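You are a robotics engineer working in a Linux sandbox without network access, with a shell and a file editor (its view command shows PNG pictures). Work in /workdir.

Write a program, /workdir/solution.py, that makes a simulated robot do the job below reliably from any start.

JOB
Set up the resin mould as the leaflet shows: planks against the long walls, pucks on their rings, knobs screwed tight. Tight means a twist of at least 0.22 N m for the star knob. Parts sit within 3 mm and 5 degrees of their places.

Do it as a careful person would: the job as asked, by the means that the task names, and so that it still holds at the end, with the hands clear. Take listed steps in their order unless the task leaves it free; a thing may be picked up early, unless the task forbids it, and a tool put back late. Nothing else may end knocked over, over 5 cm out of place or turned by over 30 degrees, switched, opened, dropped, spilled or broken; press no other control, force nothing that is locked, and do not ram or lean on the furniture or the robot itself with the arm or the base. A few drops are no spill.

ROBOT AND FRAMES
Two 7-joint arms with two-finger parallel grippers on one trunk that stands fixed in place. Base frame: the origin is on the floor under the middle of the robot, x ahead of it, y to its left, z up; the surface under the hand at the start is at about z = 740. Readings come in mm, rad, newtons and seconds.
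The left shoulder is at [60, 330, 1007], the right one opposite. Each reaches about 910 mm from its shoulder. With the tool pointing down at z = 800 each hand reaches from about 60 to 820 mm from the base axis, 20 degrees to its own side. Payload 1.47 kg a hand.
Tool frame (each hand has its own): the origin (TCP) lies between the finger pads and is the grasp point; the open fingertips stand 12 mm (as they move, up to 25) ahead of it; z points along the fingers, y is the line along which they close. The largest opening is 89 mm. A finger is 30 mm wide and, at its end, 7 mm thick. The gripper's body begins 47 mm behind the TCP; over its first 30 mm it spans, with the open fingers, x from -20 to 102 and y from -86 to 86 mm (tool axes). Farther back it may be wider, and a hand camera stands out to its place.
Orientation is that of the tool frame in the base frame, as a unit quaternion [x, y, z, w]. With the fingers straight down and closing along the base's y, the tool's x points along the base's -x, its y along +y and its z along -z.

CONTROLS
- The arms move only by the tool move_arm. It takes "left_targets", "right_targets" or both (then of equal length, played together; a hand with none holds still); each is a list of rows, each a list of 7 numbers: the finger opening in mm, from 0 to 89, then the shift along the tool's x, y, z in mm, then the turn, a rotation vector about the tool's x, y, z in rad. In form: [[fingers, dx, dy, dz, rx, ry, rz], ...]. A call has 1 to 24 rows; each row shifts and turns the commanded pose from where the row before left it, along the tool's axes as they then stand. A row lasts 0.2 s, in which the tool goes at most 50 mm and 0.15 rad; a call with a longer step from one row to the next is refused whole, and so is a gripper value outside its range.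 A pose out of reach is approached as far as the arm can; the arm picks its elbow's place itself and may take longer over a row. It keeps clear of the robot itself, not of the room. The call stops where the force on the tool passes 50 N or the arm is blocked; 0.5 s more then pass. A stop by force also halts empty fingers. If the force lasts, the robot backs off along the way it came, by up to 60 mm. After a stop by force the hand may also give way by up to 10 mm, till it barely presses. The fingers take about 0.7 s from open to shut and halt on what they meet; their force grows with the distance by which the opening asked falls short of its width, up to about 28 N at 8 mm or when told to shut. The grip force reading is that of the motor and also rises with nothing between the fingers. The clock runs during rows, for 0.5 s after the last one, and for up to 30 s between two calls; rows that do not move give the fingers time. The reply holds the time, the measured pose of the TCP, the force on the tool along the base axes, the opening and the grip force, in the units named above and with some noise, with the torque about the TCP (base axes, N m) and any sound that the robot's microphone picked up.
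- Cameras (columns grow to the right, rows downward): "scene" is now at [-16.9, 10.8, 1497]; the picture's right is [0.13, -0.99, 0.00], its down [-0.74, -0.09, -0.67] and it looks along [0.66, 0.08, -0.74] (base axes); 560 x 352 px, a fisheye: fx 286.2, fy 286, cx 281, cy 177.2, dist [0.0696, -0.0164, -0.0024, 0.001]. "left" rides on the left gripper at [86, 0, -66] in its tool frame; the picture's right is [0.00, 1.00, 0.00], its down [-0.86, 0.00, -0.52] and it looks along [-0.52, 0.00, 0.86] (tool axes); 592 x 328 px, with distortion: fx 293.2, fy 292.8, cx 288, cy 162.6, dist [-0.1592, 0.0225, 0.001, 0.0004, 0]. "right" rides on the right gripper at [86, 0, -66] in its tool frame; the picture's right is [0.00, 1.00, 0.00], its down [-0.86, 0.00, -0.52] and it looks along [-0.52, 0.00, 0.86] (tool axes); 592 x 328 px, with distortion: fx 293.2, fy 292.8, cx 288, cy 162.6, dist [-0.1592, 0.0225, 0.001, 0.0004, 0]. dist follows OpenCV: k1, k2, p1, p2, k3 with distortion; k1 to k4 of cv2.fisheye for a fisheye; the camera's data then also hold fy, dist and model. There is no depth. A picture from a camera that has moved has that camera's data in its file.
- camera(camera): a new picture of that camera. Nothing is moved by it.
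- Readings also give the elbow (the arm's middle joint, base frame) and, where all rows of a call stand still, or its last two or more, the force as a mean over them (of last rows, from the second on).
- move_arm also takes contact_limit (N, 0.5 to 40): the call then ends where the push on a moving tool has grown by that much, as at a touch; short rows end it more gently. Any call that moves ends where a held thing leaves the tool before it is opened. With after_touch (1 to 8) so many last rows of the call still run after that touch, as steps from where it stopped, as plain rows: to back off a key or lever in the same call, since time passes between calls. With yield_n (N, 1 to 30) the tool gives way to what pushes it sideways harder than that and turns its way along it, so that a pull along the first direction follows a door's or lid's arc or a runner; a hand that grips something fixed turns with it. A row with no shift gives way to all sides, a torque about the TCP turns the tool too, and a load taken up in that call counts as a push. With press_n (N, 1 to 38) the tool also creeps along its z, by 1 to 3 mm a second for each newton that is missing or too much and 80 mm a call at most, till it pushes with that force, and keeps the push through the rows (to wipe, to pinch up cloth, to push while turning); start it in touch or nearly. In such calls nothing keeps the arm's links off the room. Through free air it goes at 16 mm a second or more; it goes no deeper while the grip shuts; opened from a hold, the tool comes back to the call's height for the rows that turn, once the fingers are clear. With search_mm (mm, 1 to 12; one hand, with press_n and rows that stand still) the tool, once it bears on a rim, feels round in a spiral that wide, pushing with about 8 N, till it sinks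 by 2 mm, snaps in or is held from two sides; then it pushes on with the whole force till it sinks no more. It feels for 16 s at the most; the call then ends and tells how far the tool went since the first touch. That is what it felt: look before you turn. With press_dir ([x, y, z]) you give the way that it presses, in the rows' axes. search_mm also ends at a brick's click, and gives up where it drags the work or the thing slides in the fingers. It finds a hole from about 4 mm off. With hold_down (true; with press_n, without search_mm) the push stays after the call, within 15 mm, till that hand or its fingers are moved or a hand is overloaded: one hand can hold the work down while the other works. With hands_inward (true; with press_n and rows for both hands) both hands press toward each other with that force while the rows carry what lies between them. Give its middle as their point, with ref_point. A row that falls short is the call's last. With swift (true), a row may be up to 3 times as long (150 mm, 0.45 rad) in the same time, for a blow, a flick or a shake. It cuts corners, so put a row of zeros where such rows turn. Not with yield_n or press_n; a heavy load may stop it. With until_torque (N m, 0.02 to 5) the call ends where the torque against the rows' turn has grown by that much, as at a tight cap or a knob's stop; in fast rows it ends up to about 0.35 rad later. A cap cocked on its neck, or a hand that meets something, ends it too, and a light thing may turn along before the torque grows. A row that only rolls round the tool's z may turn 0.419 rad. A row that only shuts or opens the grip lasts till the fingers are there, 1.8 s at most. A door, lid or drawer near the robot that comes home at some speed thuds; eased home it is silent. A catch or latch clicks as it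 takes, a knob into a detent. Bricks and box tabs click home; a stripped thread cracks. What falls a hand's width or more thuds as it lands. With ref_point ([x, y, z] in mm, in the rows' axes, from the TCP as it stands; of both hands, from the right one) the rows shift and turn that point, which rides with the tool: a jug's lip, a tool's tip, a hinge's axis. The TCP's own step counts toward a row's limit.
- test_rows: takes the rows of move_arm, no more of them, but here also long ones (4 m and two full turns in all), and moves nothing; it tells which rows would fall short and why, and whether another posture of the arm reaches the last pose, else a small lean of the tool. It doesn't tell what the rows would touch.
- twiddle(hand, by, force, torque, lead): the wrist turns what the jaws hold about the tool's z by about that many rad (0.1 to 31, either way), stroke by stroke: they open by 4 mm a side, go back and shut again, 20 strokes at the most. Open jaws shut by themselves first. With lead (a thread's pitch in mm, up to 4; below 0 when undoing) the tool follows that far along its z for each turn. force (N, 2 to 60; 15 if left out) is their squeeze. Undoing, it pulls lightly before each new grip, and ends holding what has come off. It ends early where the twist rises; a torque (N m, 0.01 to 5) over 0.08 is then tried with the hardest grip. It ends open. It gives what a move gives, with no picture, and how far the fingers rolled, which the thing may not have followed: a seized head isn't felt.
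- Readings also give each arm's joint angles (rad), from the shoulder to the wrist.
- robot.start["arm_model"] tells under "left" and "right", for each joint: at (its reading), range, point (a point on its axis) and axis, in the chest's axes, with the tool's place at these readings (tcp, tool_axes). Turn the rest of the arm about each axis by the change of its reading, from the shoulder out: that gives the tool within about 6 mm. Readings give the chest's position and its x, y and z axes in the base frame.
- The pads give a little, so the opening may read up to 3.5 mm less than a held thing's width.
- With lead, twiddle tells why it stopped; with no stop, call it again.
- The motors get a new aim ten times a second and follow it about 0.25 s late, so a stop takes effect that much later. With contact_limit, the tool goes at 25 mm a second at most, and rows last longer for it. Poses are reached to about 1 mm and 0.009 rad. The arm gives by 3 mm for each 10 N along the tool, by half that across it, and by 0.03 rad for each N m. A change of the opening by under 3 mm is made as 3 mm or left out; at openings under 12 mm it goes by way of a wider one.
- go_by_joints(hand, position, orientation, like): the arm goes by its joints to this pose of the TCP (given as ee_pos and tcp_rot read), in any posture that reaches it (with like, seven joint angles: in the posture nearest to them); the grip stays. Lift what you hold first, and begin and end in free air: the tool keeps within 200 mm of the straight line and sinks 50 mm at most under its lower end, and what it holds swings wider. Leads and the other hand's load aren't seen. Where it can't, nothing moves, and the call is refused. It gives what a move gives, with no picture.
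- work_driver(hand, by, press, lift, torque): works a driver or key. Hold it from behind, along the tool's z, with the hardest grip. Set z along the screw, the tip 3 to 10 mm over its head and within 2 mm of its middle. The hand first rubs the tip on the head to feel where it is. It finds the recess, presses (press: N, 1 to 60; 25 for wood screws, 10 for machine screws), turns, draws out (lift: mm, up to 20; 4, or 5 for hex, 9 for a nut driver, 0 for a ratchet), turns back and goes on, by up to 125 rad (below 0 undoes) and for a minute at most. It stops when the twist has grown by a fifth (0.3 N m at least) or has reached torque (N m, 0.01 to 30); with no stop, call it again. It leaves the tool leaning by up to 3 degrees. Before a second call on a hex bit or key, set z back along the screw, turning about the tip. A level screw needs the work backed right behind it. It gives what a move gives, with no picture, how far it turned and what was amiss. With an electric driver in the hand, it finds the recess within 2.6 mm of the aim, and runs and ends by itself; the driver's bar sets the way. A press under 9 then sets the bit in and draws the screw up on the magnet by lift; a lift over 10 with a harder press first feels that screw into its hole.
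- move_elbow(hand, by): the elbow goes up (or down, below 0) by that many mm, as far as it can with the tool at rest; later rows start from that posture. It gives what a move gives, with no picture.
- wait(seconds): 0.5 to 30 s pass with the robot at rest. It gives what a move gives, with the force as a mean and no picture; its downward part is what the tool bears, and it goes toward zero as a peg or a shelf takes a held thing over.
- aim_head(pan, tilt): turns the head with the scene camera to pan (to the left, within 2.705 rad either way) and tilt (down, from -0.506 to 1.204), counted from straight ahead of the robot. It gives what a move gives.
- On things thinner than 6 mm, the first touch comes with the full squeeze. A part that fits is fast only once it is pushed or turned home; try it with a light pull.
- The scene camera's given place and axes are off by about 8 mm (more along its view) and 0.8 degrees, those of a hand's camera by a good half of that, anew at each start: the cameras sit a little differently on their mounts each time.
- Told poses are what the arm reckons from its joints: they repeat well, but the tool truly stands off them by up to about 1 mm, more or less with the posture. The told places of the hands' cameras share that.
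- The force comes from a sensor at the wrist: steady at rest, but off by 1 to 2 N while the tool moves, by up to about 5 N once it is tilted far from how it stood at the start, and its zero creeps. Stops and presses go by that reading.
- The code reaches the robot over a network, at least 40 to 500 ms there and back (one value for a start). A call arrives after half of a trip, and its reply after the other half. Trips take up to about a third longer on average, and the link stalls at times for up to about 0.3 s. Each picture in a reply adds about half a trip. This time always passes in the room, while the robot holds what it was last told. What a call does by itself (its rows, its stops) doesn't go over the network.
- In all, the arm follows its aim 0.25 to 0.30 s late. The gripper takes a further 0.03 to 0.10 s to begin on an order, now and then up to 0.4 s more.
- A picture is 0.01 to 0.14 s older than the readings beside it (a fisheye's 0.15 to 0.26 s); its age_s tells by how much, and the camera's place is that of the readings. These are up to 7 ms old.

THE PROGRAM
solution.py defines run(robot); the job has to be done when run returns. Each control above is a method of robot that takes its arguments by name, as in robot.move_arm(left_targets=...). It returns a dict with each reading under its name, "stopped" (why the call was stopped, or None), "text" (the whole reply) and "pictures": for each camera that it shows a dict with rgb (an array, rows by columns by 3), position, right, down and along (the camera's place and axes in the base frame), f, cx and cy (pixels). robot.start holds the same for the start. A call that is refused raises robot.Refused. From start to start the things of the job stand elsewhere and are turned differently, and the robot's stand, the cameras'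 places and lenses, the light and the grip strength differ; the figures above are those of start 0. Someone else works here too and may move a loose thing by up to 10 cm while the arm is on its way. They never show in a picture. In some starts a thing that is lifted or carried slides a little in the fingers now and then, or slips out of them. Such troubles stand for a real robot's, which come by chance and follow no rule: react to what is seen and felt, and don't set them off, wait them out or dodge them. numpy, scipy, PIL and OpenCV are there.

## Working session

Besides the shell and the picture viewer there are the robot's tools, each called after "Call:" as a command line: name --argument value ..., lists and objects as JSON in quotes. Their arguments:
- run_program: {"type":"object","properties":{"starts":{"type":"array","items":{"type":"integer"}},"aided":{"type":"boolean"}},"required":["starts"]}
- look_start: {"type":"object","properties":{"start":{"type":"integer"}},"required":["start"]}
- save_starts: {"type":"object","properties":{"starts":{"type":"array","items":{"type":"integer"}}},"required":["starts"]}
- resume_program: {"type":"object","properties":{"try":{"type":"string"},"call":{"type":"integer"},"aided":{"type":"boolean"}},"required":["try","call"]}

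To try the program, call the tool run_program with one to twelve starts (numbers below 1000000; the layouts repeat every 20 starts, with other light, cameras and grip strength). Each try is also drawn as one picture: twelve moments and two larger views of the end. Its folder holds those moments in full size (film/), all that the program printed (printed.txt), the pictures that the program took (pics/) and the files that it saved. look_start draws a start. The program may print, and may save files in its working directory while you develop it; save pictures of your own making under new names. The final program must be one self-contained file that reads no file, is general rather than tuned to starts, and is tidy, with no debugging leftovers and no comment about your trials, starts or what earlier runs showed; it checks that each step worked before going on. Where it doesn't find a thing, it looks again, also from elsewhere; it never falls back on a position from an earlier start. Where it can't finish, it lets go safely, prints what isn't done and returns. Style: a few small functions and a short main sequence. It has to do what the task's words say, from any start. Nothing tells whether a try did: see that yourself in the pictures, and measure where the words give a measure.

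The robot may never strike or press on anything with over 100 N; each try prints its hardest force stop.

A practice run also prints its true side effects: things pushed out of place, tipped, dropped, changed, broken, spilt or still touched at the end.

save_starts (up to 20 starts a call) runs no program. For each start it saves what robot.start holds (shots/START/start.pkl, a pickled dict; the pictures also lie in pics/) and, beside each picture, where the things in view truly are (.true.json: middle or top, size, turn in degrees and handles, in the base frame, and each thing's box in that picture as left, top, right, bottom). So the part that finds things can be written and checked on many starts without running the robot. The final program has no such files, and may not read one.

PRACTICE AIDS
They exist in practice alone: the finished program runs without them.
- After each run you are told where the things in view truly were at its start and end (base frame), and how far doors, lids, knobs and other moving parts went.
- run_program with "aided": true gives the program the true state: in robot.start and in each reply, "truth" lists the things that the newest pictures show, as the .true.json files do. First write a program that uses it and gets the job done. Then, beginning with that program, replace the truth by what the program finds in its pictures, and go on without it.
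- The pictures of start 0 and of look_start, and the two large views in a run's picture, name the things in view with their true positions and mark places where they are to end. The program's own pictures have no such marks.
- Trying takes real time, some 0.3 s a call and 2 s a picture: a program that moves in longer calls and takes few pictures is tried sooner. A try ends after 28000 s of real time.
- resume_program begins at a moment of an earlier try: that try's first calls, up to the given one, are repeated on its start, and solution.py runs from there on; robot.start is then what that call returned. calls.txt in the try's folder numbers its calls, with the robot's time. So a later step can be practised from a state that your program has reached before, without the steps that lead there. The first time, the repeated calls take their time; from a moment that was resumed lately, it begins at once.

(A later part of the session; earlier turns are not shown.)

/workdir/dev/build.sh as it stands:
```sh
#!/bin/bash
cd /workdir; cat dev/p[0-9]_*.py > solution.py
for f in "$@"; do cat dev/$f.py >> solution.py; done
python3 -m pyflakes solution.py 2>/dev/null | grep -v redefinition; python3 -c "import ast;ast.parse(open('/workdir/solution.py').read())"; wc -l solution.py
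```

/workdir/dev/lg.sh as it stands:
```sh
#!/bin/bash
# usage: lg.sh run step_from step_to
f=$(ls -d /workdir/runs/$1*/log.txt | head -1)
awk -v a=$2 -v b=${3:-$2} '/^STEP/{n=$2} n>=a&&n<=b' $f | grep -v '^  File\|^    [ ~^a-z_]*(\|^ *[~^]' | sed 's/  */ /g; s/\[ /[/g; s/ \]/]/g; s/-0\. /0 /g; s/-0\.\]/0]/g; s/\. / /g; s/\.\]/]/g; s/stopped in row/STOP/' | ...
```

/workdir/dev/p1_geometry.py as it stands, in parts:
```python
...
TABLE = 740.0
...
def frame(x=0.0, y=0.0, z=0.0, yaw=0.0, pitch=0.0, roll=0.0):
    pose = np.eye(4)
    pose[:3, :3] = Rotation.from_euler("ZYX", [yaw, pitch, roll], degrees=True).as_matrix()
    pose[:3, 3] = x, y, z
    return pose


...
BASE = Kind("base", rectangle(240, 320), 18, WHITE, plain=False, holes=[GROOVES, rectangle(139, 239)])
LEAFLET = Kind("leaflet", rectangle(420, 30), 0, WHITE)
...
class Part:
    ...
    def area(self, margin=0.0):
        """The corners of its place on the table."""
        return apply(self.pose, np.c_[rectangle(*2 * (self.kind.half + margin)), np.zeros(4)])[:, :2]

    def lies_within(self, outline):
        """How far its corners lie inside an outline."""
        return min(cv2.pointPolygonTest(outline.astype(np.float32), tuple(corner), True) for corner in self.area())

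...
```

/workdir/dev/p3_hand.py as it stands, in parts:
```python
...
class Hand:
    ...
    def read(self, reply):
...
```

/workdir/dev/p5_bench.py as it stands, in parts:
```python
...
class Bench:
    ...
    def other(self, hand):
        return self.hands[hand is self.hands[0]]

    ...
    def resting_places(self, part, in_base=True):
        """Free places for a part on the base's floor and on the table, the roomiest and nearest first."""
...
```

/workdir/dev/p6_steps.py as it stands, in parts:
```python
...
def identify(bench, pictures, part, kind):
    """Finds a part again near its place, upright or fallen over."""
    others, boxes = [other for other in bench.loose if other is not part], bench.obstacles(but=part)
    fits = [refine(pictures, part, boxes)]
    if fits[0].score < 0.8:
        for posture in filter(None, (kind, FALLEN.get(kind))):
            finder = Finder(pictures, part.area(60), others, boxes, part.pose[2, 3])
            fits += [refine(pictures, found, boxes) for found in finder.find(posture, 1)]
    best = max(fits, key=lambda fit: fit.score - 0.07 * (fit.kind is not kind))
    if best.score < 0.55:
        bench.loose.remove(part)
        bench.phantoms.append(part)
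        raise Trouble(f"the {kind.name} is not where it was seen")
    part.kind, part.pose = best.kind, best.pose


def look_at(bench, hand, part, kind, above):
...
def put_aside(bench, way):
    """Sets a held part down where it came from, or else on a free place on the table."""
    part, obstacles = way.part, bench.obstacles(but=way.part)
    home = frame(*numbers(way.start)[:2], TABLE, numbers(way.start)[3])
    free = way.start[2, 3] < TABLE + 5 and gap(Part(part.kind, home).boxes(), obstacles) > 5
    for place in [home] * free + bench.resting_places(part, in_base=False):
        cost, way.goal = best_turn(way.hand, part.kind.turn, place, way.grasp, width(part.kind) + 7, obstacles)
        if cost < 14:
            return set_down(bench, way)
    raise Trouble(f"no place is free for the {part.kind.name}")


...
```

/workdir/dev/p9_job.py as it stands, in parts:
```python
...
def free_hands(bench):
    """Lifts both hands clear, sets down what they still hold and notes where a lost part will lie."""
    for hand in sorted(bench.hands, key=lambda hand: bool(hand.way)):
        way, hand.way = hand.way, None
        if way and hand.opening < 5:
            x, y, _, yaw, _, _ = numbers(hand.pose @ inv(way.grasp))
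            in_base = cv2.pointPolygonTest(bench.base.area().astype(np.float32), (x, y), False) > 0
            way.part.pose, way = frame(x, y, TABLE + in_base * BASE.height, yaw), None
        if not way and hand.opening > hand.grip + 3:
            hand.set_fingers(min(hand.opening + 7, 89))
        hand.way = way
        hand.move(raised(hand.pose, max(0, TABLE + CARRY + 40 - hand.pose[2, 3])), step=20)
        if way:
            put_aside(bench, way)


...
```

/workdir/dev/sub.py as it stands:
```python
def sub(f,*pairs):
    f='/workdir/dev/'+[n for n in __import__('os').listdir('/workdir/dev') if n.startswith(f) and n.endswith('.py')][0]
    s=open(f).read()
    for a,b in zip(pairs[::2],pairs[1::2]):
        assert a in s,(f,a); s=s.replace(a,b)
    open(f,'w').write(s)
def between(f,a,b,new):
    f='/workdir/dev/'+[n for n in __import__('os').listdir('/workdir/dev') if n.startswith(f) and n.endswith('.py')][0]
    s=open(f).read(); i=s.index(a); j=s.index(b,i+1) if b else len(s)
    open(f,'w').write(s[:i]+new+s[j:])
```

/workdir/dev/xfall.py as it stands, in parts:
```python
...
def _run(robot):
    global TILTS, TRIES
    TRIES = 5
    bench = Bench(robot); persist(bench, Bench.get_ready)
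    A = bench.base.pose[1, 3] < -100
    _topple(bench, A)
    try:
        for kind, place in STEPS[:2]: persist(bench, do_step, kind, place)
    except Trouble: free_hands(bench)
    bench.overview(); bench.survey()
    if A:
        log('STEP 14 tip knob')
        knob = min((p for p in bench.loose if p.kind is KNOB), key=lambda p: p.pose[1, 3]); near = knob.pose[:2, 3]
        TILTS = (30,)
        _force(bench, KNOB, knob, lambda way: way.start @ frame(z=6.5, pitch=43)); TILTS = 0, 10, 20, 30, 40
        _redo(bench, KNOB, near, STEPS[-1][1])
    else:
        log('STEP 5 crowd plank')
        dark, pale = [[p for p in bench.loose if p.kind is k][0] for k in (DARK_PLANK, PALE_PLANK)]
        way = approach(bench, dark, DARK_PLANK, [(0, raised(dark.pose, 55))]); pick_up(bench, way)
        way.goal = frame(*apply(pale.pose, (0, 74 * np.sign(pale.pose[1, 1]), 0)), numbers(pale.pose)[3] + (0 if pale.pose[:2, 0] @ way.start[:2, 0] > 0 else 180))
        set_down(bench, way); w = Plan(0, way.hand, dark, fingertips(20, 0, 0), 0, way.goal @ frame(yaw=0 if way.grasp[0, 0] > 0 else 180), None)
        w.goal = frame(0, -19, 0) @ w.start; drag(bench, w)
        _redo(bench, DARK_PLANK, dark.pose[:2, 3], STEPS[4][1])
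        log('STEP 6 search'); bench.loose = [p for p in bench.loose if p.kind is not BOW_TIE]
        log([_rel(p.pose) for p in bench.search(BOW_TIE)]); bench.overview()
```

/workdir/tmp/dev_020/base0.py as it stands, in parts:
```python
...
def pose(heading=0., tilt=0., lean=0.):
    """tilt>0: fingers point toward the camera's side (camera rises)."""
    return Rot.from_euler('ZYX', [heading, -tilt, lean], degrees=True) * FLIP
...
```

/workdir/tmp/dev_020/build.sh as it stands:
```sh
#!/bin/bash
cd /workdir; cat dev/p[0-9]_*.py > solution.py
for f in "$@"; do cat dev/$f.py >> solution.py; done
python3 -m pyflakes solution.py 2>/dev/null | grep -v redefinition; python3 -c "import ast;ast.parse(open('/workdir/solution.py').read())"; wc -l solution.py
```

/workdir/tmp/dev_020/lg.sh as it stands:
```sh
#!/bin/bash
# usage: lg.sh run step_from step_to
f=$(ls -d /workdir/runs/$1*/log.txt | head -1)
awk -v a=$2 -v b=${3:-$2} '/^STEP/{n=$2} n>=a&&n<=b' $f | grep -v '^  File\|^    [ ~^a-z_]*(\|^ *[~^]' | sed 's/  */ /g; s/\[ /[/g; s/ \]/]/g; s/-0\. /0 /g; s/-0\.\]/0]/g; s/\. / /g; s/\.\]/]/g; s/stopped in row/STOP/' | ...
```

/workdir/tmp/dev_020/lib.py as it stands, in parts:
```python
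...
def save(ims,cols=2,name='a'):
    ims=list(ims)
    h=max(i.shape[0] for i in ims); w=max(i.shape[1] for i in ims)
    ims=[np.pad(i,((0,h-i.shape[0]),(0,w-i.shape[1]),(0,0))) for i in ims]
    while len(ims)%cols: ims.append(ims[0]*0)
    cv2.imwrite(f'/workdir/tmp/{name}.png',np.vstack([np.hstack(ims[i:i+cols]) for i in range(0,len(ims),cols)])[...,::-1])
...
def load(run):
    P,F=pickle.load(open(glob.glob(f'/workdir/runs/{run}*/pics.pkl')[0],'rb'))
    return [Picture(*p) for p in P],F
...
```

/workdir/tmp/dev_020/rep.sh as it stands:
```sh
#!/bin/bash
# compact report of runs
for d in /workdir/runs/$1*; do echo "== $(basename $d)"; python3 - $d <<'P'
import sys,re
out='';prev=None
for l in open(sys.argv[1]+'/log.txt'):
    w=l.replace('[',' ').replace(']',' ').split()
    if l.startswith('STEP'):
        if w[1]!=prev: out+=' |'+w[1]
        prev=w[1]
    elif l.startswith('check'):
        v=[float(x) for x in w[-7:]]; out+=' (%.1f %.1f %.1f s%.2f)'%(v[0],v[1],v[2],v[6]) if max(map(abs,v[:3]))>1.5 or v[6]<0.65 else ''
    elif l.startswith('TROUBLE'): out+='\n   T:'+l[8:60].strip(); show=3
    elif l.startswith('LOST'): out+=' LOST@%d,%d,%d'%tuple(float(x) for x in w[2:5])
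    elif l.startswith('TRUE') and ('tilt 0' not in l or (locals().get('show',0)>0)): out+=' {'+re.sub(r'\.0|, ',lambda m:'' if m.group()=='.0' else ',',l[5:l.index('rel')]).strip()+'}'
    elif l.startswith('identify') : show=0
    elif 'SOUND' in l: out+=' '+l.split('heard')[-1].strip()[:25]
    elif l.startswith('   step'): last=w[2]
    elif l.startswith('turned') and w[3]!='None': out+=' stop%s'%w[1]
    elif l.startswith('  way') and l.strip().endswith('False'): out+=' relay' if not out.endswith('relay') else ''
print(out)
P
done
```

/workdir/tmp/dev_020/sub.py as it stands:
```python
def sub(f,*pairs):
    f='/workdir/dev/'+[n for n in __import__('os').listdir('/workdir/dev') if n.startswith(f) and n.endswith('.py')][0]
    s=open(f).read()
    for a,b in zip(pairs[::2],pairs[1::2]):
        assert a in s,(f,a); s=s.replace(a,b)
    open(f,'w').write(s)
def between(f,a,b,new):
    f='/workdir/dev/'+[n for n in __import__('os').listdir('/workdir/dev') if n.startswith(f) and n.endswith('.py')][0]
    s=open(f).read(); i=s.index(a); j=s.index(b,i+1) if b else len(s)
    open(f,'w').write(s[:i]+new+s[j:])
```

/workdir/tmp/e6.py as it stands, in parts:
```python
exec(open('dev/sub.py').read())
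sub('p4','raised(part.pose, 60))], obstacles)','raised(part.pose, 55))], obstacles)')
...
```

```bash
cd /workdir; dev/rep.sh 021; dev/lg.sh 021_start19 1 2 | grep -v '^ [0-9]* [lr] \|align' | cut -c1-130 | head -50;  dev/lg.sh 021_start11 1 2 | grep -v '^ [0-9]* [lr] \|align' | cut -c1-130 | head -40
```

```text
== 021_start11
 relay {long mould wall [644,176,746] -7 tilt 90} |1 |2 <stand_up> <put_aside>
== 021_start19
 {long mould wall [591,47,746] -6 tilt 90} |1 |2 <drag> <stand_up> <put_aside>
STEP 1 long wall [76 0] call 74 base [591.6 -143.4 -5.9]
 way right cost 4.5 grasp [2.4 0 41.1 180 -10 0] goal [76 0 12 90 0 0] slack 52 66 24.0 True
 refine 21 pale plank [-20 322.4 0 -0.1] moved [-0.6 1.2 1] 0.9
 refine 21 long wall [-20.1 255.4 0 -0.1] moved [1.5 -0.6 -179.3] 0.96
 way right cost 1.6 grasp [-2.4 0 41.1 0 -10 0] goal [76 0 12 90 0 0] slack 53 69 24.0 True
 base 22 [0.3 0 -0.1] 0.98 0.98 True
 base 23 [0.4 0.5 0.2] 1.0 1.0 True
check long wall [-0.4 0 0.8 0 0 0] 1.0
STEP 2 long wall [-76 0] call 103 base [592.2 -143.1 -5.8]
TRUE long mould wall [667.0, -151.0, 773.0] 84.0 tilt 0 rel [75 0 33]
 way right cost 2.6 grasp [0 0 38.9 180 0 0] goal [-76 0 12 -90 0 0] slack 61 51 24.0 True
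 refine 26 bow tie [-124 168.9 0 -167.8] moved [-4.9 8 13] -0.04
 refine 26 puck [-202.7 193.1 0 0.3] moved [0.2 2.6 -5.5] 0.99
 refine 26 long wall [-27.8 202.4 0 179.7] moved [8.6 -5.2 0.6] 0.36
 refine 26 long wall [-70.2 214.6 0 -0.3] moved [0.2 11.9 0] -0.2
 refine 26 lying long wall [-69 189.9 0 179.6] moved [-4.1 -1.4 -1.4] 0.74
 way left cost 0.0 grasp [0 0 35.8 0 0 0] goal [-68.8 204.9 0 -30.4 0 0] slack 58 57 0.0 True
 refine 28 bow tie [-124.1 175.1 0 171.2] moved [-4.7 1.7 -8] 0.63
 refine 28 puck [-200.5 124.8 0 5.7] moved [1.4 0.4 -0.1] 0.99
 refine 28 puck [-202.3 192.2 0 -2.1] moved [0.4 -0.9 -2.4] 0.99
 refine 28 lying long wall [-70.9 189.4 0 179.7] moved [1.9 0.6 0.1] 0.66
 refine 28 long wall [5.5 170.2 0 -0.4] moved [2.2 -18.7 1.7] 0.69
 refine 28 lying long wall [-20.4 189.1 0 179.7] moved [-1.7 -0.7 -1.3] 0.99
 way left cost 0.0 grasp [0 0 35.8 0 0 0] goal [-20.3 204.1 0 -30.3 0 0] slack 69 67 0.0 True
 refine 30 bow tie [-125.4 175.8 0 167.7] moved [1.4 -0.5 -3.5] 0.56
 refine 30 puck [-201.3 124.9 0 2.5] moved [-0.8 0.3 -3.2] 0.94
 refine 30 puck [-203.3 192.5 0 -6.8] moved [-1.1 0.3 -4.8] 0.94
 refine 30 lying long wall [-20.5 189.1 0 179.8] moved [0.1 0 0.1] 0.99
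 way left cost 0.0 grasp [0 0 35.8 0 0 0] goal [-20.4 204.1 0 -30.2 0 0] slack 69 67 0.0 True
DO drag
 way left cost 1.5 grasp [-30 0 25.7 0 0 0] goal [-20.4 204.1 55 -0.2 0 0] slack 58 72 53.5 True
 refine 32 bow tie [-124.8 179.2 0 165.8] moved [1.3 -3.9 -5.4] 0.33
 refine 32 puck [-202.3 192.8 0 -1.8] moved [1 0.4 5.1] 0.97
 refine 32 lying long wall [-19.7 202.1 0 178.2] moved [-0.8 2 -1.6] 1.0
 way left cost 2.0 grasp [-30 0 25.7 0 0 0] goal [-19.7 202.1 55 -1.8 0 0] slack 59 72 48.5 True
DO stand_up
DO put_aside
Traceback (most recent call last):
TypeError: can't multiply sequence by non-int of type 'numpy.bool'

STEP 1 long wall [76 0] call 66 base [640.7 -43.8 -6.1]
 way right cost 8.5 grasp [-16.8 0 52.7 0 -40 0] goal [76 0 12 90 0 0] slack 32 48 24.0 True
 refine 19 long wall [-39.3 210.6 0 -0.5] moved [-13.4 -5.4 -179.9] 0.25
 refine 19 pale plank [-70.3 344.6 0 9.3] moved [0.2 -0.8 -1.1] 0.91
 refine 19 long wall [-46.5 257 0 -0.3] moved [2.4 2.9 -0.2] 0.98
 way right cost 7.0 grasp [-16.8 0 52.7 0 -40 0] goal [76 0 12 90 0 0] slack 28 48 24.0 True
 base 20 [0 0.2 0] 1.0 1.0 True
 base 21 [0.1 0 0] 1.0 1.0 True
check long wall [-0.3 -0.1 1.1 0 -0.1 0.1] 0.97
STEP 2 long wall [-76 0] call 93 base [640.8 -43.6 -6]
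TRUE long mould wall [717.0, -51.0, 773.0] 84.0 tilt 0 rel [77 1 33]
 way left cost 6.9 grasp [-92 0 38.9 180 0 0] goal [-76 0 12 -90 0 0] slack 54 68 24.0 True
 refine 24 short wall [-87.4 230.1 0 179.3] moved [0.2 -10.4 0] -0.01
 refine 24 puck [-216.9 160.8 0 6] moved [0 0 0] -0.21
 refine 24 long wall [-57.6 194.4 0 179.3] moved [4.8 10.9 -0.1] 0.0
 refine 24 long wall [26.9 193.3 0 179.2] moved [1.3 -10.9 179.3] -0.01
 refine 24 lying long wall [-19.2 220.1 0 179.4] moved [9.2 -1.5 0.1] 0.99
 way left cost 0.2 grasp [-30 0 25.7 0 0 0] goal [-19.2 220.1 55 -0.6 0 0] slack 60 73 53.5 True
 refine 26 short wall [-76.9 232.1 0 179.3] moved [-10.3 -12.5 0] 0.26
 refine 26 lying long wall [-18.7 220.3 0 179.4] moved [-0.5 -0.2 0] 0.98
 way left cost 0.1 grasp [-30 0 25.7 0 0 0] goal [-18.7 220.3 55 -0.6 0 0] slack 60 73 53.5 True
DO stand_up
DO put_aside
Traceback (most recent call last):
TypeError: can't multiply sequence by non-int of type 'numpy.bool'
```

```bash
cd /workdir; cat > tmp/e7.py <<'E'
exec(open('dev/sub.py').read())
sub('p6','''    for place in [home] * free + bench.resting_places(part, in_base=False):''','''    for place in ([home] if free else []) + bench.resting_places(part, in_base=False):''',
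'''    part.kind, part.pose = best.kind, best.pose
''','''    part.kind, part.pose = best.kind, best.pose
    bench.loose = [part] + [other for other in others if other.kind is LEAFLET or not part.covers(other.pose[:2, 3])]
''')
sub('p1','''    def lies_within(self, outline):''','''    def covers(self, point):
        return cv2.pointPolygonTest(self.area().astype(np.float32), tuple(point), False) > 0

    def lies_within(self, outline):''')
sub('p9','''            in_base = cv2.pointPolygonTest(bench.base.area().astype(np.float32), (x, y), False) > 0
            way.part.pose, way = frame(x, y, TABLE + in_base * BASE.height, yaw), None''','''            way.part.pose, way = frame(x, y, TABLE + bench.base.covers((x, y)) * BASE.height, yaw), None''')
E
python3 tmp/e7.py; sed -i 's/A = bench.base.pose\[1, 3\] < -100/A = bench.base.pose[0, 3] > 600/' dev/xfall.py; dev/build.sh dbg xfall
```

```text
1508 solution.py
```

Call:
run_program --starts '[16,18]' --aided true

```text
start 16: the program ran to its end; ended at 365 s after 180 calls; force stops 0; side effects: none; picture: runs/022_start16/film.png
truly, at the start (base frame, mm): long mould wall middle [642.0, 112.0, 761.0], turned -6.0 degrees; short mould wall middle [601.0, -410.0, 761.0], turned -7.0 degrees; clamp bar middle [616.0, -294.0, 747.0], turned 0.0 degrees; long mould wall middle [638.0, 164.0, 761.0], turned -5.0 degrees; short mould wall middle [649.0, -530.0, 761.0], turned 154.0 degrees; clamp bar middle [631.0, -358.0, 747.0], turned 3.0 degrees; pale oak plank middle [574.0, 236.0, 750.0], turned -1.0 degrees; dark oak plank middle [695.0, 377.0, 750.0], turned 161.0 degrees; bow tie middle [477.0, -463.0, 748.0], turned -38.0 degrees; pressure puck middle [468.0, 74.0, 748.0],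 turned -127.0 degrees; pressure puck middle [468.0, -10.0, 748.0], turned -101.0 degrees; pressure puck middle [407.0, -34.0, 748.0], turned 79.0 degrees; pressure puck middle [429.0, -91.0, 748.0], turned 81.0 degrees; star knob middle [462.0, -156.0, 750.0], turned -92.0 degrees; star knob middle [450.0, -218.0, 750.0], turned 48.0 degrees; star knob middle [460.0, -350.0, 750.0], turned -50.0 degrees
truly, at the end (base frame, mm): long mould wall middle [565.0, -86.0, 773.0], turned -96.0 degrees; short mould wall middle [601.0, -410.0, 761.0], turned -7.0 degrees; clamp bar middle [616.0, -294.0, 747.0], turned 0.0 degrees; long mould wall middle [716.0, -102.0, 773.0], turned 84.0 degrees; short mould wall middle [649.0, -530.0, 761.0], turned 154.0 degrees; clamp bar middle [631.0, -358.0, 747.0], turned 3.0 degrees; pale oak plank middle [574.0, 236.0, 750.0], turned -1.0 degrees; dark oak plank middle [695.0, 377.0, 750.0], turned 161.0 degrees; bow tie middle [477.0, -463.0, 748.0], turned -38.0 degrees; pressure puck middle [468.0, 74.0, 748.0], turned -127.0 degrees; pressure puck middle [468.0, -10.0, 748.0], turned -101.0 degrees; pressure puck middle [407.0, -34.0, 748.0], turned 79.0 degrees; pressure puck middle [429.0, -91.0, 748.0], turned 81.0 degrees; star knob middle [462.0, -156.0, 750.0], turned -92.0 degrees; star knob middle [450.0, -218.0, 750.0], turned 48.0 degrees; star knob middle [460.0, -350.0, 750.0], turned -50.0 degrees
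3 the star knob slipped out
EXC Trouble('the star knob slipped out')
calls 180 time 364.6

start 18: the program ran to its end; ended at 571 s after 327 calls; force stops 0; side effects: none; picture: runs/022_start18/film.png
truly, at the start (base frame, mm): long mould wall middle [492.0, 212.0, 761.0], turned -6.0 degrees; short mould wall middle [483.0, -337.0, 761.0], turned 16.0 degrees; clamp bar middle [499.0, -205.0, 747.0], turned -3.0 degrees; long mould wall middle [484.0, 253.0, 761.0], turned 0.0 degrees; short mould wall middle [534.0, -453.0, 761.0], turned -69.0 degrees; clamp bar middle [500.0, -279.0, 747.0], turned -1.0 degrees; pale oak plank middle [442.0, 351.0, 750.0], turned -3.0 degrees; dark oak plank middle [554.0, 458.0, 750.0], turned -15.0 degrees; bow tie middle [351.0, -423.0, 748.0], turned 69.0 degrees; pressure puck middle [291.0, 171.0, 748.0], turned -36.0 degrees; pressure puck middle [314.0, 115.0, 748.0], turned 76.0 degrees; pressure puck middle [307.0, 65.0, 748.0], turned -81.0 degrees; pressure puck middle [310.0, 6.0, 748.0], turned -75.0 degrees; star knob middle [314.0, -52.0, 750.0], turned -82.0 degrees; star knob middle [282.0, -126.0, 750.0], turned -75.0 degrees; star knob middle [314.0, -202.0, 750.0], turned -54.0 degrees
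truly, at the end (base frame, mm): long mould wall middle [415.0, 15.0, 773.0], turned 84.0 degrees; short mould wall middle [483.0, -337.0, 761.0], turned 16.0 degrees; clamp bar middle [499.0, -205.0, 747.0], turned -3.0 degrees; long mould wall middle [567.0, -2.0, 773.0], turned -96.0 degrees; short mould wall middle [534.0, -453.0, 761.0], turned -69.0 degrees; clamp bar middle [500.0, -279.0, 747.0], turned -1.0 degrees; pale oak plank middle [442.0, 351.0, 750.0], turned -3.0 degrees; dark oak plank middle [437.0, 253.0, 750.0], turned -6.0 degrees; bow tie middle [351.0, -423.0, 748.0], turned 69.0 degrees; pressure puck middle [291.0, 171.0, 748.0], turned -36.0 degrees; pressure puck middle [314.0, 115.0, 748.0], turned 76.0 degrees; pressure puck middle [307.0, 65.0, 748.0], turned -81.0 degrees; pressure puck middle [310.0, 6.0, 748.0], turned -75.0 degrees; star knob middle [314.0, -52.0, 750.0], turned -82.0 degrees; star knob middle [282.0, -126.0, 750.0], turned -75.0 degrees; star knob middle [314.0, -202.0, 750.0], turned -54.0 degrees
1 the fingers met something on their way to the lying long wall
1 the fingers met something on their way to the lying long wall
calls 327 time 571.2
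```

```bash
cd /workdir; dev/rep.sh 022; dev/lg.sh 022_start16 14 | cut -c1-150 | tail -14 | head -9; dev/lg.sh 022_start18 1 | grep -v '^ [0-9]* [lr] \|align\|puck\|plank' | cut -c1-130 | head -48; tail -3 runs/022_start18/log.txt | cut -c1-150; grep -n "array" runs/022_start18/log.txt | head -3; python3 -c "
exec(open('dev/lib.py').read())
P,F=load('022_start16'); print(len(P))"
```

```text
== 022_start16
 {long mould wall [641,96,746] -5 tilt 90} |1 |2 <drag> <stand_up> <put_aside> |14
   T:the star knob slipped out
== 022_start18
 {long mould wall [493,224,746] 0 tilt 90} {long mould wall [484,277,746] -1 tilt 90} |1
   T:the fingers met something on their way to the lying <recover>
   T:the fingers met something on their way to the lying <recover> <drag> <stand_up> <put_aside> |2 {long mould wall [494,228,746] 0 tilt 90} {long mould wall [567,-2,773] -96 tilt 180} <stand_up> <put_aside> {long mould wall [415,15,773] 84 tilt 180} |5 <drag> <drag> <drag> <put_aside> |6
 refine 33 star knob [-215.1 -335.1 0 31.9] moved [-1.4 -3.3 10.8] 0.77
 refine 33 tipped star knob [-215.4 -335.5 0 175] moved [-2.1 3.2 33.9] 0.7
 way right cost 5.1 grasp [-12.3 0 34.8 0 -30 0] goal [-213.8 -339 55 111.1 0 0] slack 56 84 44 True
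 176 r 3 [-214.7 -347.5 131.8 91.9 -30 0] err [0.6 -0.2 -0.1 0 -0.1 0] F [0.9 -0.4 0] T [6 12 8] w 44.5 
 177 r 2 [-214.7 -347.5 66.8 91.9 -30 0] err [0 -0.5 -0.3 0.4 0.1 -0.3] F [0.5 -0.3 0.1] T [3 6 5] w 44.5 
 178 r 7 [-214.7 -347.5 34.8 91.9 -30 0] err [0 0.7 -0.3 -0.1 0 0] F [0.6 -0.2 0.3] T [2 9 6] w 44.5 
 179 r 1 [-214.7 -346.8 34.5 91.9 -30 0] err [0.5 0 0.1 -0.2 0.1 0] F [0.4 -0.3 0.2] T [4 8 6] w 32.0 
 180 r 5 [-214.7 -346.8 131.6 91.9 -29.9 0] err [-0.2 -0.5 -2.2 0 0 0.2] F [0.6 -0.4 -0.1] T [7 8 6] w 0.0 STOP 5 (right h 
TROUBLE the star knob slipped out
STEP 1 long wall [76 0] call 71 base [490.4 6.3 -6.1]
 way left cost 1.5 grasp [0 0 38.9 180 0 0] goal [76 0 12 90 0 0] slack 36 73 24.0 True
 refine 21 long wall [-51.2 187.2 0 -173.4] moved [5.5 13.3 1.8] -0.11
 refine 21 long wall [-38.4 244.8 0 -173.5] moved [1.3 8.7 1.7] 0.17
 refine 21 lying long wall [-20.6 217.3 0 6.6] moved [1.2 2.1 0.6] 0.97
 way left cost 3.6 grasp [-30 0 25.7 0 0 0] goal [-20.6 217.3 55 6.6 0 0] slack 31 50 48.5 True
 refine 23 long wall [-35.3 255.7 0 5.1] moved [3.5 12.7 -179.7] 0.55
 refine 23 lying long wall [-21.1 217.2 0 6.5] moved [-0.5 -0.1 -0.1] 0.99
 way left cost 3.5 grasp [-30 0 25.7 0 0 0] goal [-21.1 217.2 55 6.5 0 0] slack 30 50 48.5 True
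TROUBLE the fingers met something on their way to the lying long wall
DO recover
 base 24 [0.2 0.1 -0.1] 0.76 0.76 True
STEP 1 long wall [76 0] call 93 base [490.6 6.4 -6.1]
 way left cost 1.5 grasp [0 0 38.9 180 0 0] goal [76 0 12 90 0 0] slack 36 73 24.0 True
 refine 27 long wall [-51.8 187.2 0 -173.4] moved [6.1 9.9 -0.1] -0.07
 refine 27 long wall [-38.5 244.9 0 6.6] moved [-0.3 10 -178.3] 0.18
 refine 27 lying long wall [-21.4 217.3 0 6.7] moved [-1.8 2.7 0.6] 0.99
 way left cost 3.7 grasp [-30 0 25.7 0 0 0] goal [-21.4 217.3 55 6.7 0 0] slack 30 50 48.5 True
 refine 29 long wall [-35.5 256.5 0 5.1] moved [3.1 11.8 -179.8] 0.57
 refine 29 lying long wall [-21.5 217.2 0 6.6] moved [-0.1 0 -0.1] 0.99
 way left cost 3.6 grasp [-30 0 25.7 0 0 0] goal [-21.5 217.2 55 6.6 0 0] slack 30 50 48.5 True
TROUBLE the fingers met something on their way to the lying long wall
DO recover
 base 30 [0.1 -0.1 0] 0.74 0.74 True
STEP 1 long wall [76 0] call 115 base [490.7 6.3 -6.1]
 way left cost 0.0 grasp [0 0 65.6 0 0 0] goal [-48.6 267.3 0 4.9 0 0] slack 46 44 0.0 True
 refine 33 long wall [-31.6 257.3 0 5.1] moved [-1 11.4 -179.7] 0.53
 refine 33 long wall [9.6 249 0 -174.9] moved [0.1 -14.3 0.2] -0.09
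 refine 33 lying long wall [-35.2 269.6 0 -174.8] moved [2.1 2.5 0.3] 1.0
 way left cost 0.0 grasp [0 0 35.8 0 0 0] goal [-50.2 268.2 0 5.2 0 0] slack 35 33 0.0 True
DO drag
 way left cost 2.3 grasp [-30 0 25.7 0 0 0] goal [-50.2 268.2 55 5.2 0 0] slack 26 47 53.5 True
 refine 35 long wall [-45.3 182.7 0 6.6] moved [0 15.2 179.9] -0.3
 refine 35 lying long wall [-49 268.1 0 -174.8] moved [-1.1 0.3 0] 0.99
 way left cost 2.3 grasp [-30 0 25.7 0 0 0] goal [-49 268.1 55 5.2 0 0] slack 26 47 53.5 True
DO stand_up
DO put_aside
 way right cost 2.2 grasp [0 0 48.9 0 0 0] goal [76 0 12 90 0 0] slack 31 75 24.0 True
 refine 38 short wall [28.7 -340.9 0 21.9] moved [-0.5 -0.5 -1.9] 0.98
 refine 38 bow tie [-93.7 -440.9 0 165] moved [0.7 0.3 0] 0.95
 refine 38 star knob [-170 -332.8 0 43.1] moved [-0.2 2.6 -8.1] 0.95
 refine 38 star knob [-153.6 -224.6 0 12.4] moved [-0.4 2.6 -8.7] 0.58
 refine 38 long wall [-80.6 -359.6 0 135.2] moved [-0.7 -0.2 -179.8] 0.96
 way right cost 2.7 grasp [-2.4 0 41.1 0 -10 0] goal [76 0 12 90 0 0] slack 46 52 24.0 True
 base 39 [0 0.5 0.1] 1.0 1.0 True
 base 40 [-0.2 -0.2 0] 0.99 0.99 True
check long wall [0.1 0 1.2 0 0 0.1] 0.99
  322 r 12 [-116.   -92.5  218.7   45.9    0.     0. ] err [ 0.9 -0.6  1.  -0.3  0.   0.3] F [-0.2 -0.1  0.7] T [2. 0. 1.] w 18.3  
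[array([ -93.3, -443.2,   -0. ,  165. ,   -0. ,   -0. ])]
  325 r 12 [ -94.1 -539.8  260.   -28.9    0.    -0. ] err [ 1.9  2.   0.7  0.4 -0.1 -0.1] F [-0.2  0.   0.6] T [ 0. -1.  1.] w 18.3  
317:[array([ -93.3, -443.2,   -0. ,  165. ,   -0. ,   -0. ])]
34
```

View /workdir/runs/022_start18/film.png

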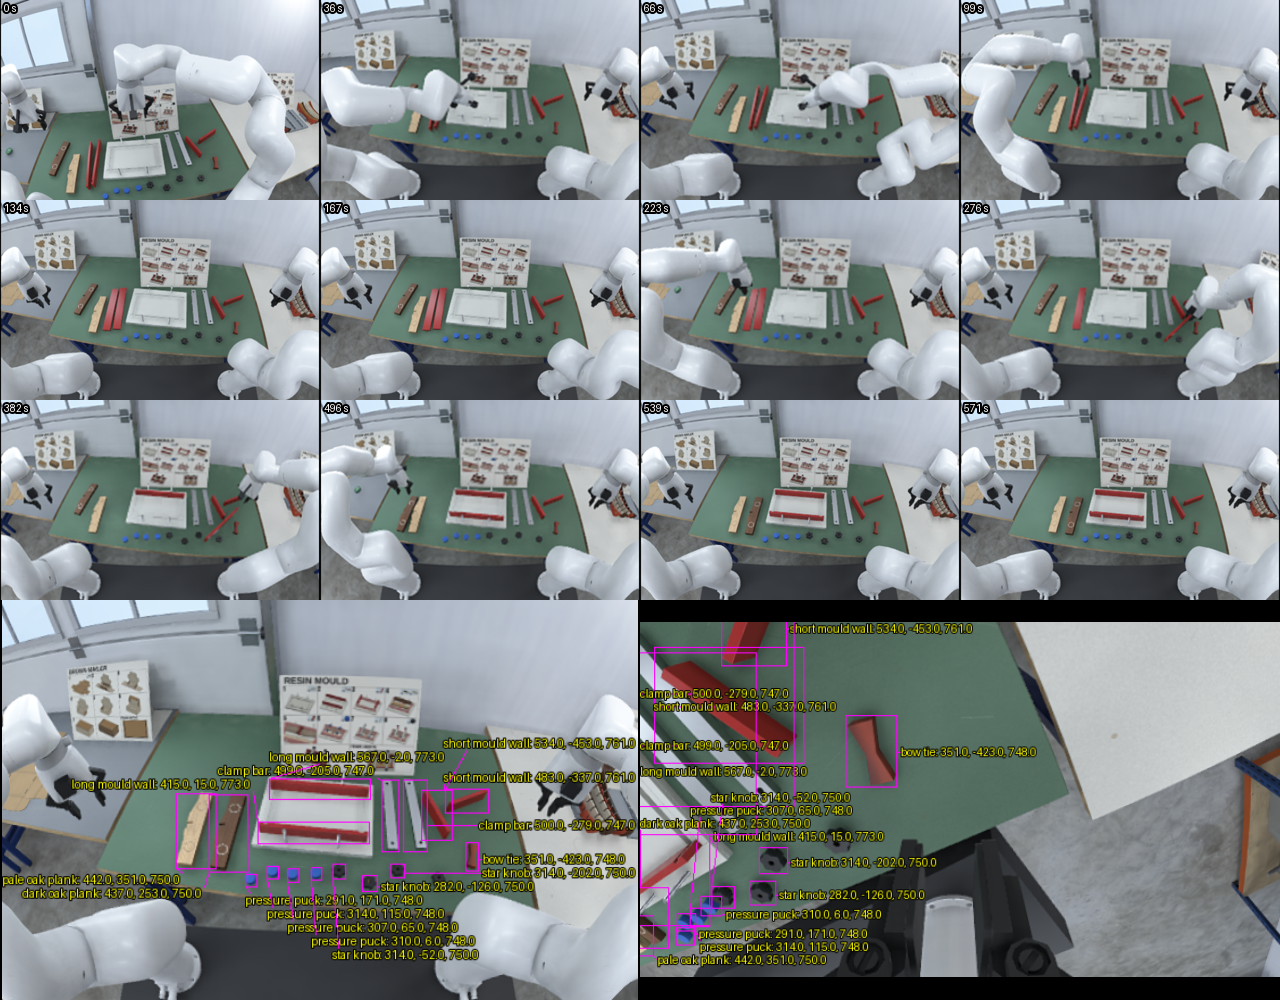

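```bash
cd /workdir; python3 - <<'E'
exec(open('dev/lib.py').read())
P,F=load('022_start18'); Q,_=load('022_start16')
ims=[cv2.resize(p.data['rgb'],None,fx=1.6,fy=1.6,interpolation=cv2.INTER_CUBIC) for p in (P[22],P[35],P[36],P[39])]
save(ims,2)
E
ls runs/022_start16/film | tail -3; grep -n "centre\|star" runs/022_start16/printed.txt | head
```

```text
09_260s.png
10_313s.png
11_365s.png
1:3 the star knob slipped out
2:EXC Trouble('the star knob slipped out')
```

View /workdir/tmp/a.png

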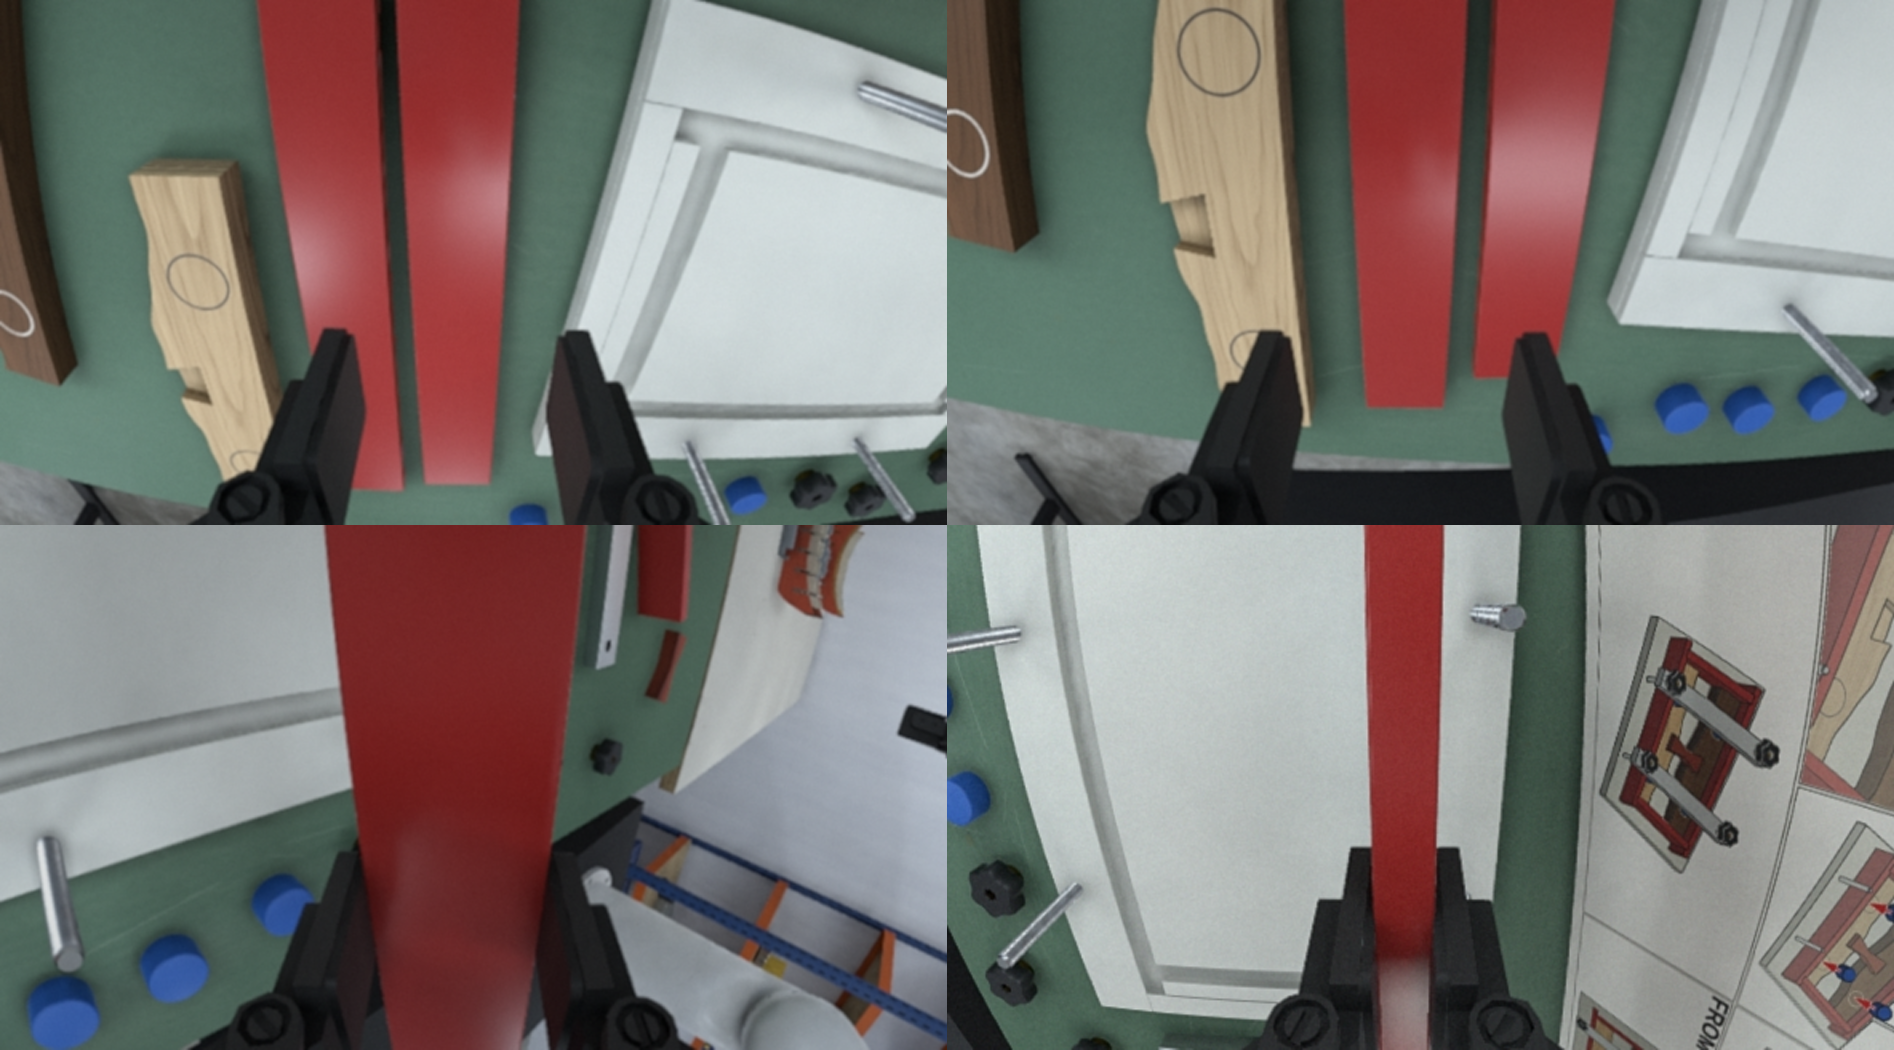

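```bash
cd /workdir; ls; ls dev; wc -l dev/p*.py; cat dev/build.sh; cat dev/rep.sh; cat dev/lg.sh
```

```text
dev
pics
runs
shots
solution.py
start0
tmp
base0.py
build.sh
dbg.py
lg.sh
lib.py
m1.py
m2.py
m3.py
m4.py
meas.py
p1_geometry.py
p2_vision.py
p3_hand.py
p4_plan.py
p5_bench.py
p6_steps.py
p7_fit.py
p8_knobs.py
p9_job.py
rep.sh
resume.sh
sub.py
t1.py
t10.py
t11.py
t12.py
t13.py
t14.py
t15.py
t16.py
t17.py
t18.py
t19.py
t2.py
t20.py
t21.py
t3.py
t4.py
t5.py
t6.py
t7.py
t8.py
t9.py
x_pic.pkl
x_tcp.pkl
xfall.py
xstrip.py
  198 dev/p1_geometry.py
  251 dev/p2_vision.py
   98 dev/p3_hand.py
  131 dev/p4_plan.py
  153 dev/p5_bench.py
  175 dev/p6_steps.py
  112 dev/p7_fit.py
   95 dev/p8_knobs.py
  126 dev/p9_job.py
 1339 total
#!/bin/bash
cd /workdir; cat dev/p[0-9]_*.py > solution.py
for f in "$@"; do cat dev/$f.py >> solution.py; done
python3 -m pyflakes solution.py 2>/dev/null | grep -v redefinition; python3 -c "import ast;ast.parse(open('/workdir/solution.py').read())"; wc -l solution.py
#!/bin/bash
# compact report of runs
for d in /workdir/runs/$1*; do echo "== $(basename $d)"; python3 - $d <<'P'
import sys,re
out='';prev=None
for l in open(sys.argv[1]+'/log.txt'):
    w=l.replace('[',' ').replace(']',' ').split()
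    if l.startswith('STEP'):
        if w[1]!=prev: out+=' |'+w[1]
        prev=w[1]
    elif l.startswith('check'):
        v=[float(x) for x in w[-7:]]; out+=' (%.1f %.1f %.1f s%.2f)'%(v[0],v[1],v[2],v[6]) if max(map(abs,v[:3]))>1.5 or v[6]<0.65 else ''
    elif l.startswith('TROUBLE'): out+='\n   T:'+l[8:60].strip(); show=3
    elif l.startswith('LOST'): out+=' LOST@%d,%d,%d'%tuple(float(x) for x in w[2:5])
    elif l.startswith('TRUE') and ('tilt 0' not in l or (locals().get('show',0)>0)): out+=' {'+re.sub(r'\.0|, ',lambda m:'' if m.group()=='.0' else ',',l[5:l.index('rel')]).strip()+'}'
    elif l.startswith('DO') : out+=' <'+w[1]+'>'
    elif l.startswith('  way') and l.strip().endswith('True') : show=0
    elif 'SOUND' in l: out+=' '+l.split('heard')[-1].strip()[:25]
    elif l.startswith('   step'): last=w[2]
    elif l.startswith('turned') and w[4]!='False': out+=' tight@%s'%w[1]
    elif l.startswith('  way') and l.strip().endswith('False'): out+=' relay' if not out.endswith('relay') else ''
print(out)
P
done
#!/bin/bash
# usage: lg.sh run step_from step_to
f=$(ls -d /workdir/runs/$1*/log.txt | head -1)
awk -v a=$2 -v b=${3:-$2} '/^STEP/{n=$2} n>=a&&n<=b' $f | grep -v '^  File\|^    [ ~^a-z_]*(\|^ *[~^]' | sed 's/  */ /g; s/\[ /[/g; s/ \]/]/g; s/-0\. /0 /g; s/-0\.\]/0]/g; s/\. / /g; s/\.\]/]/g; s/stopped in row/STOP/' | cut -c1-170
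```

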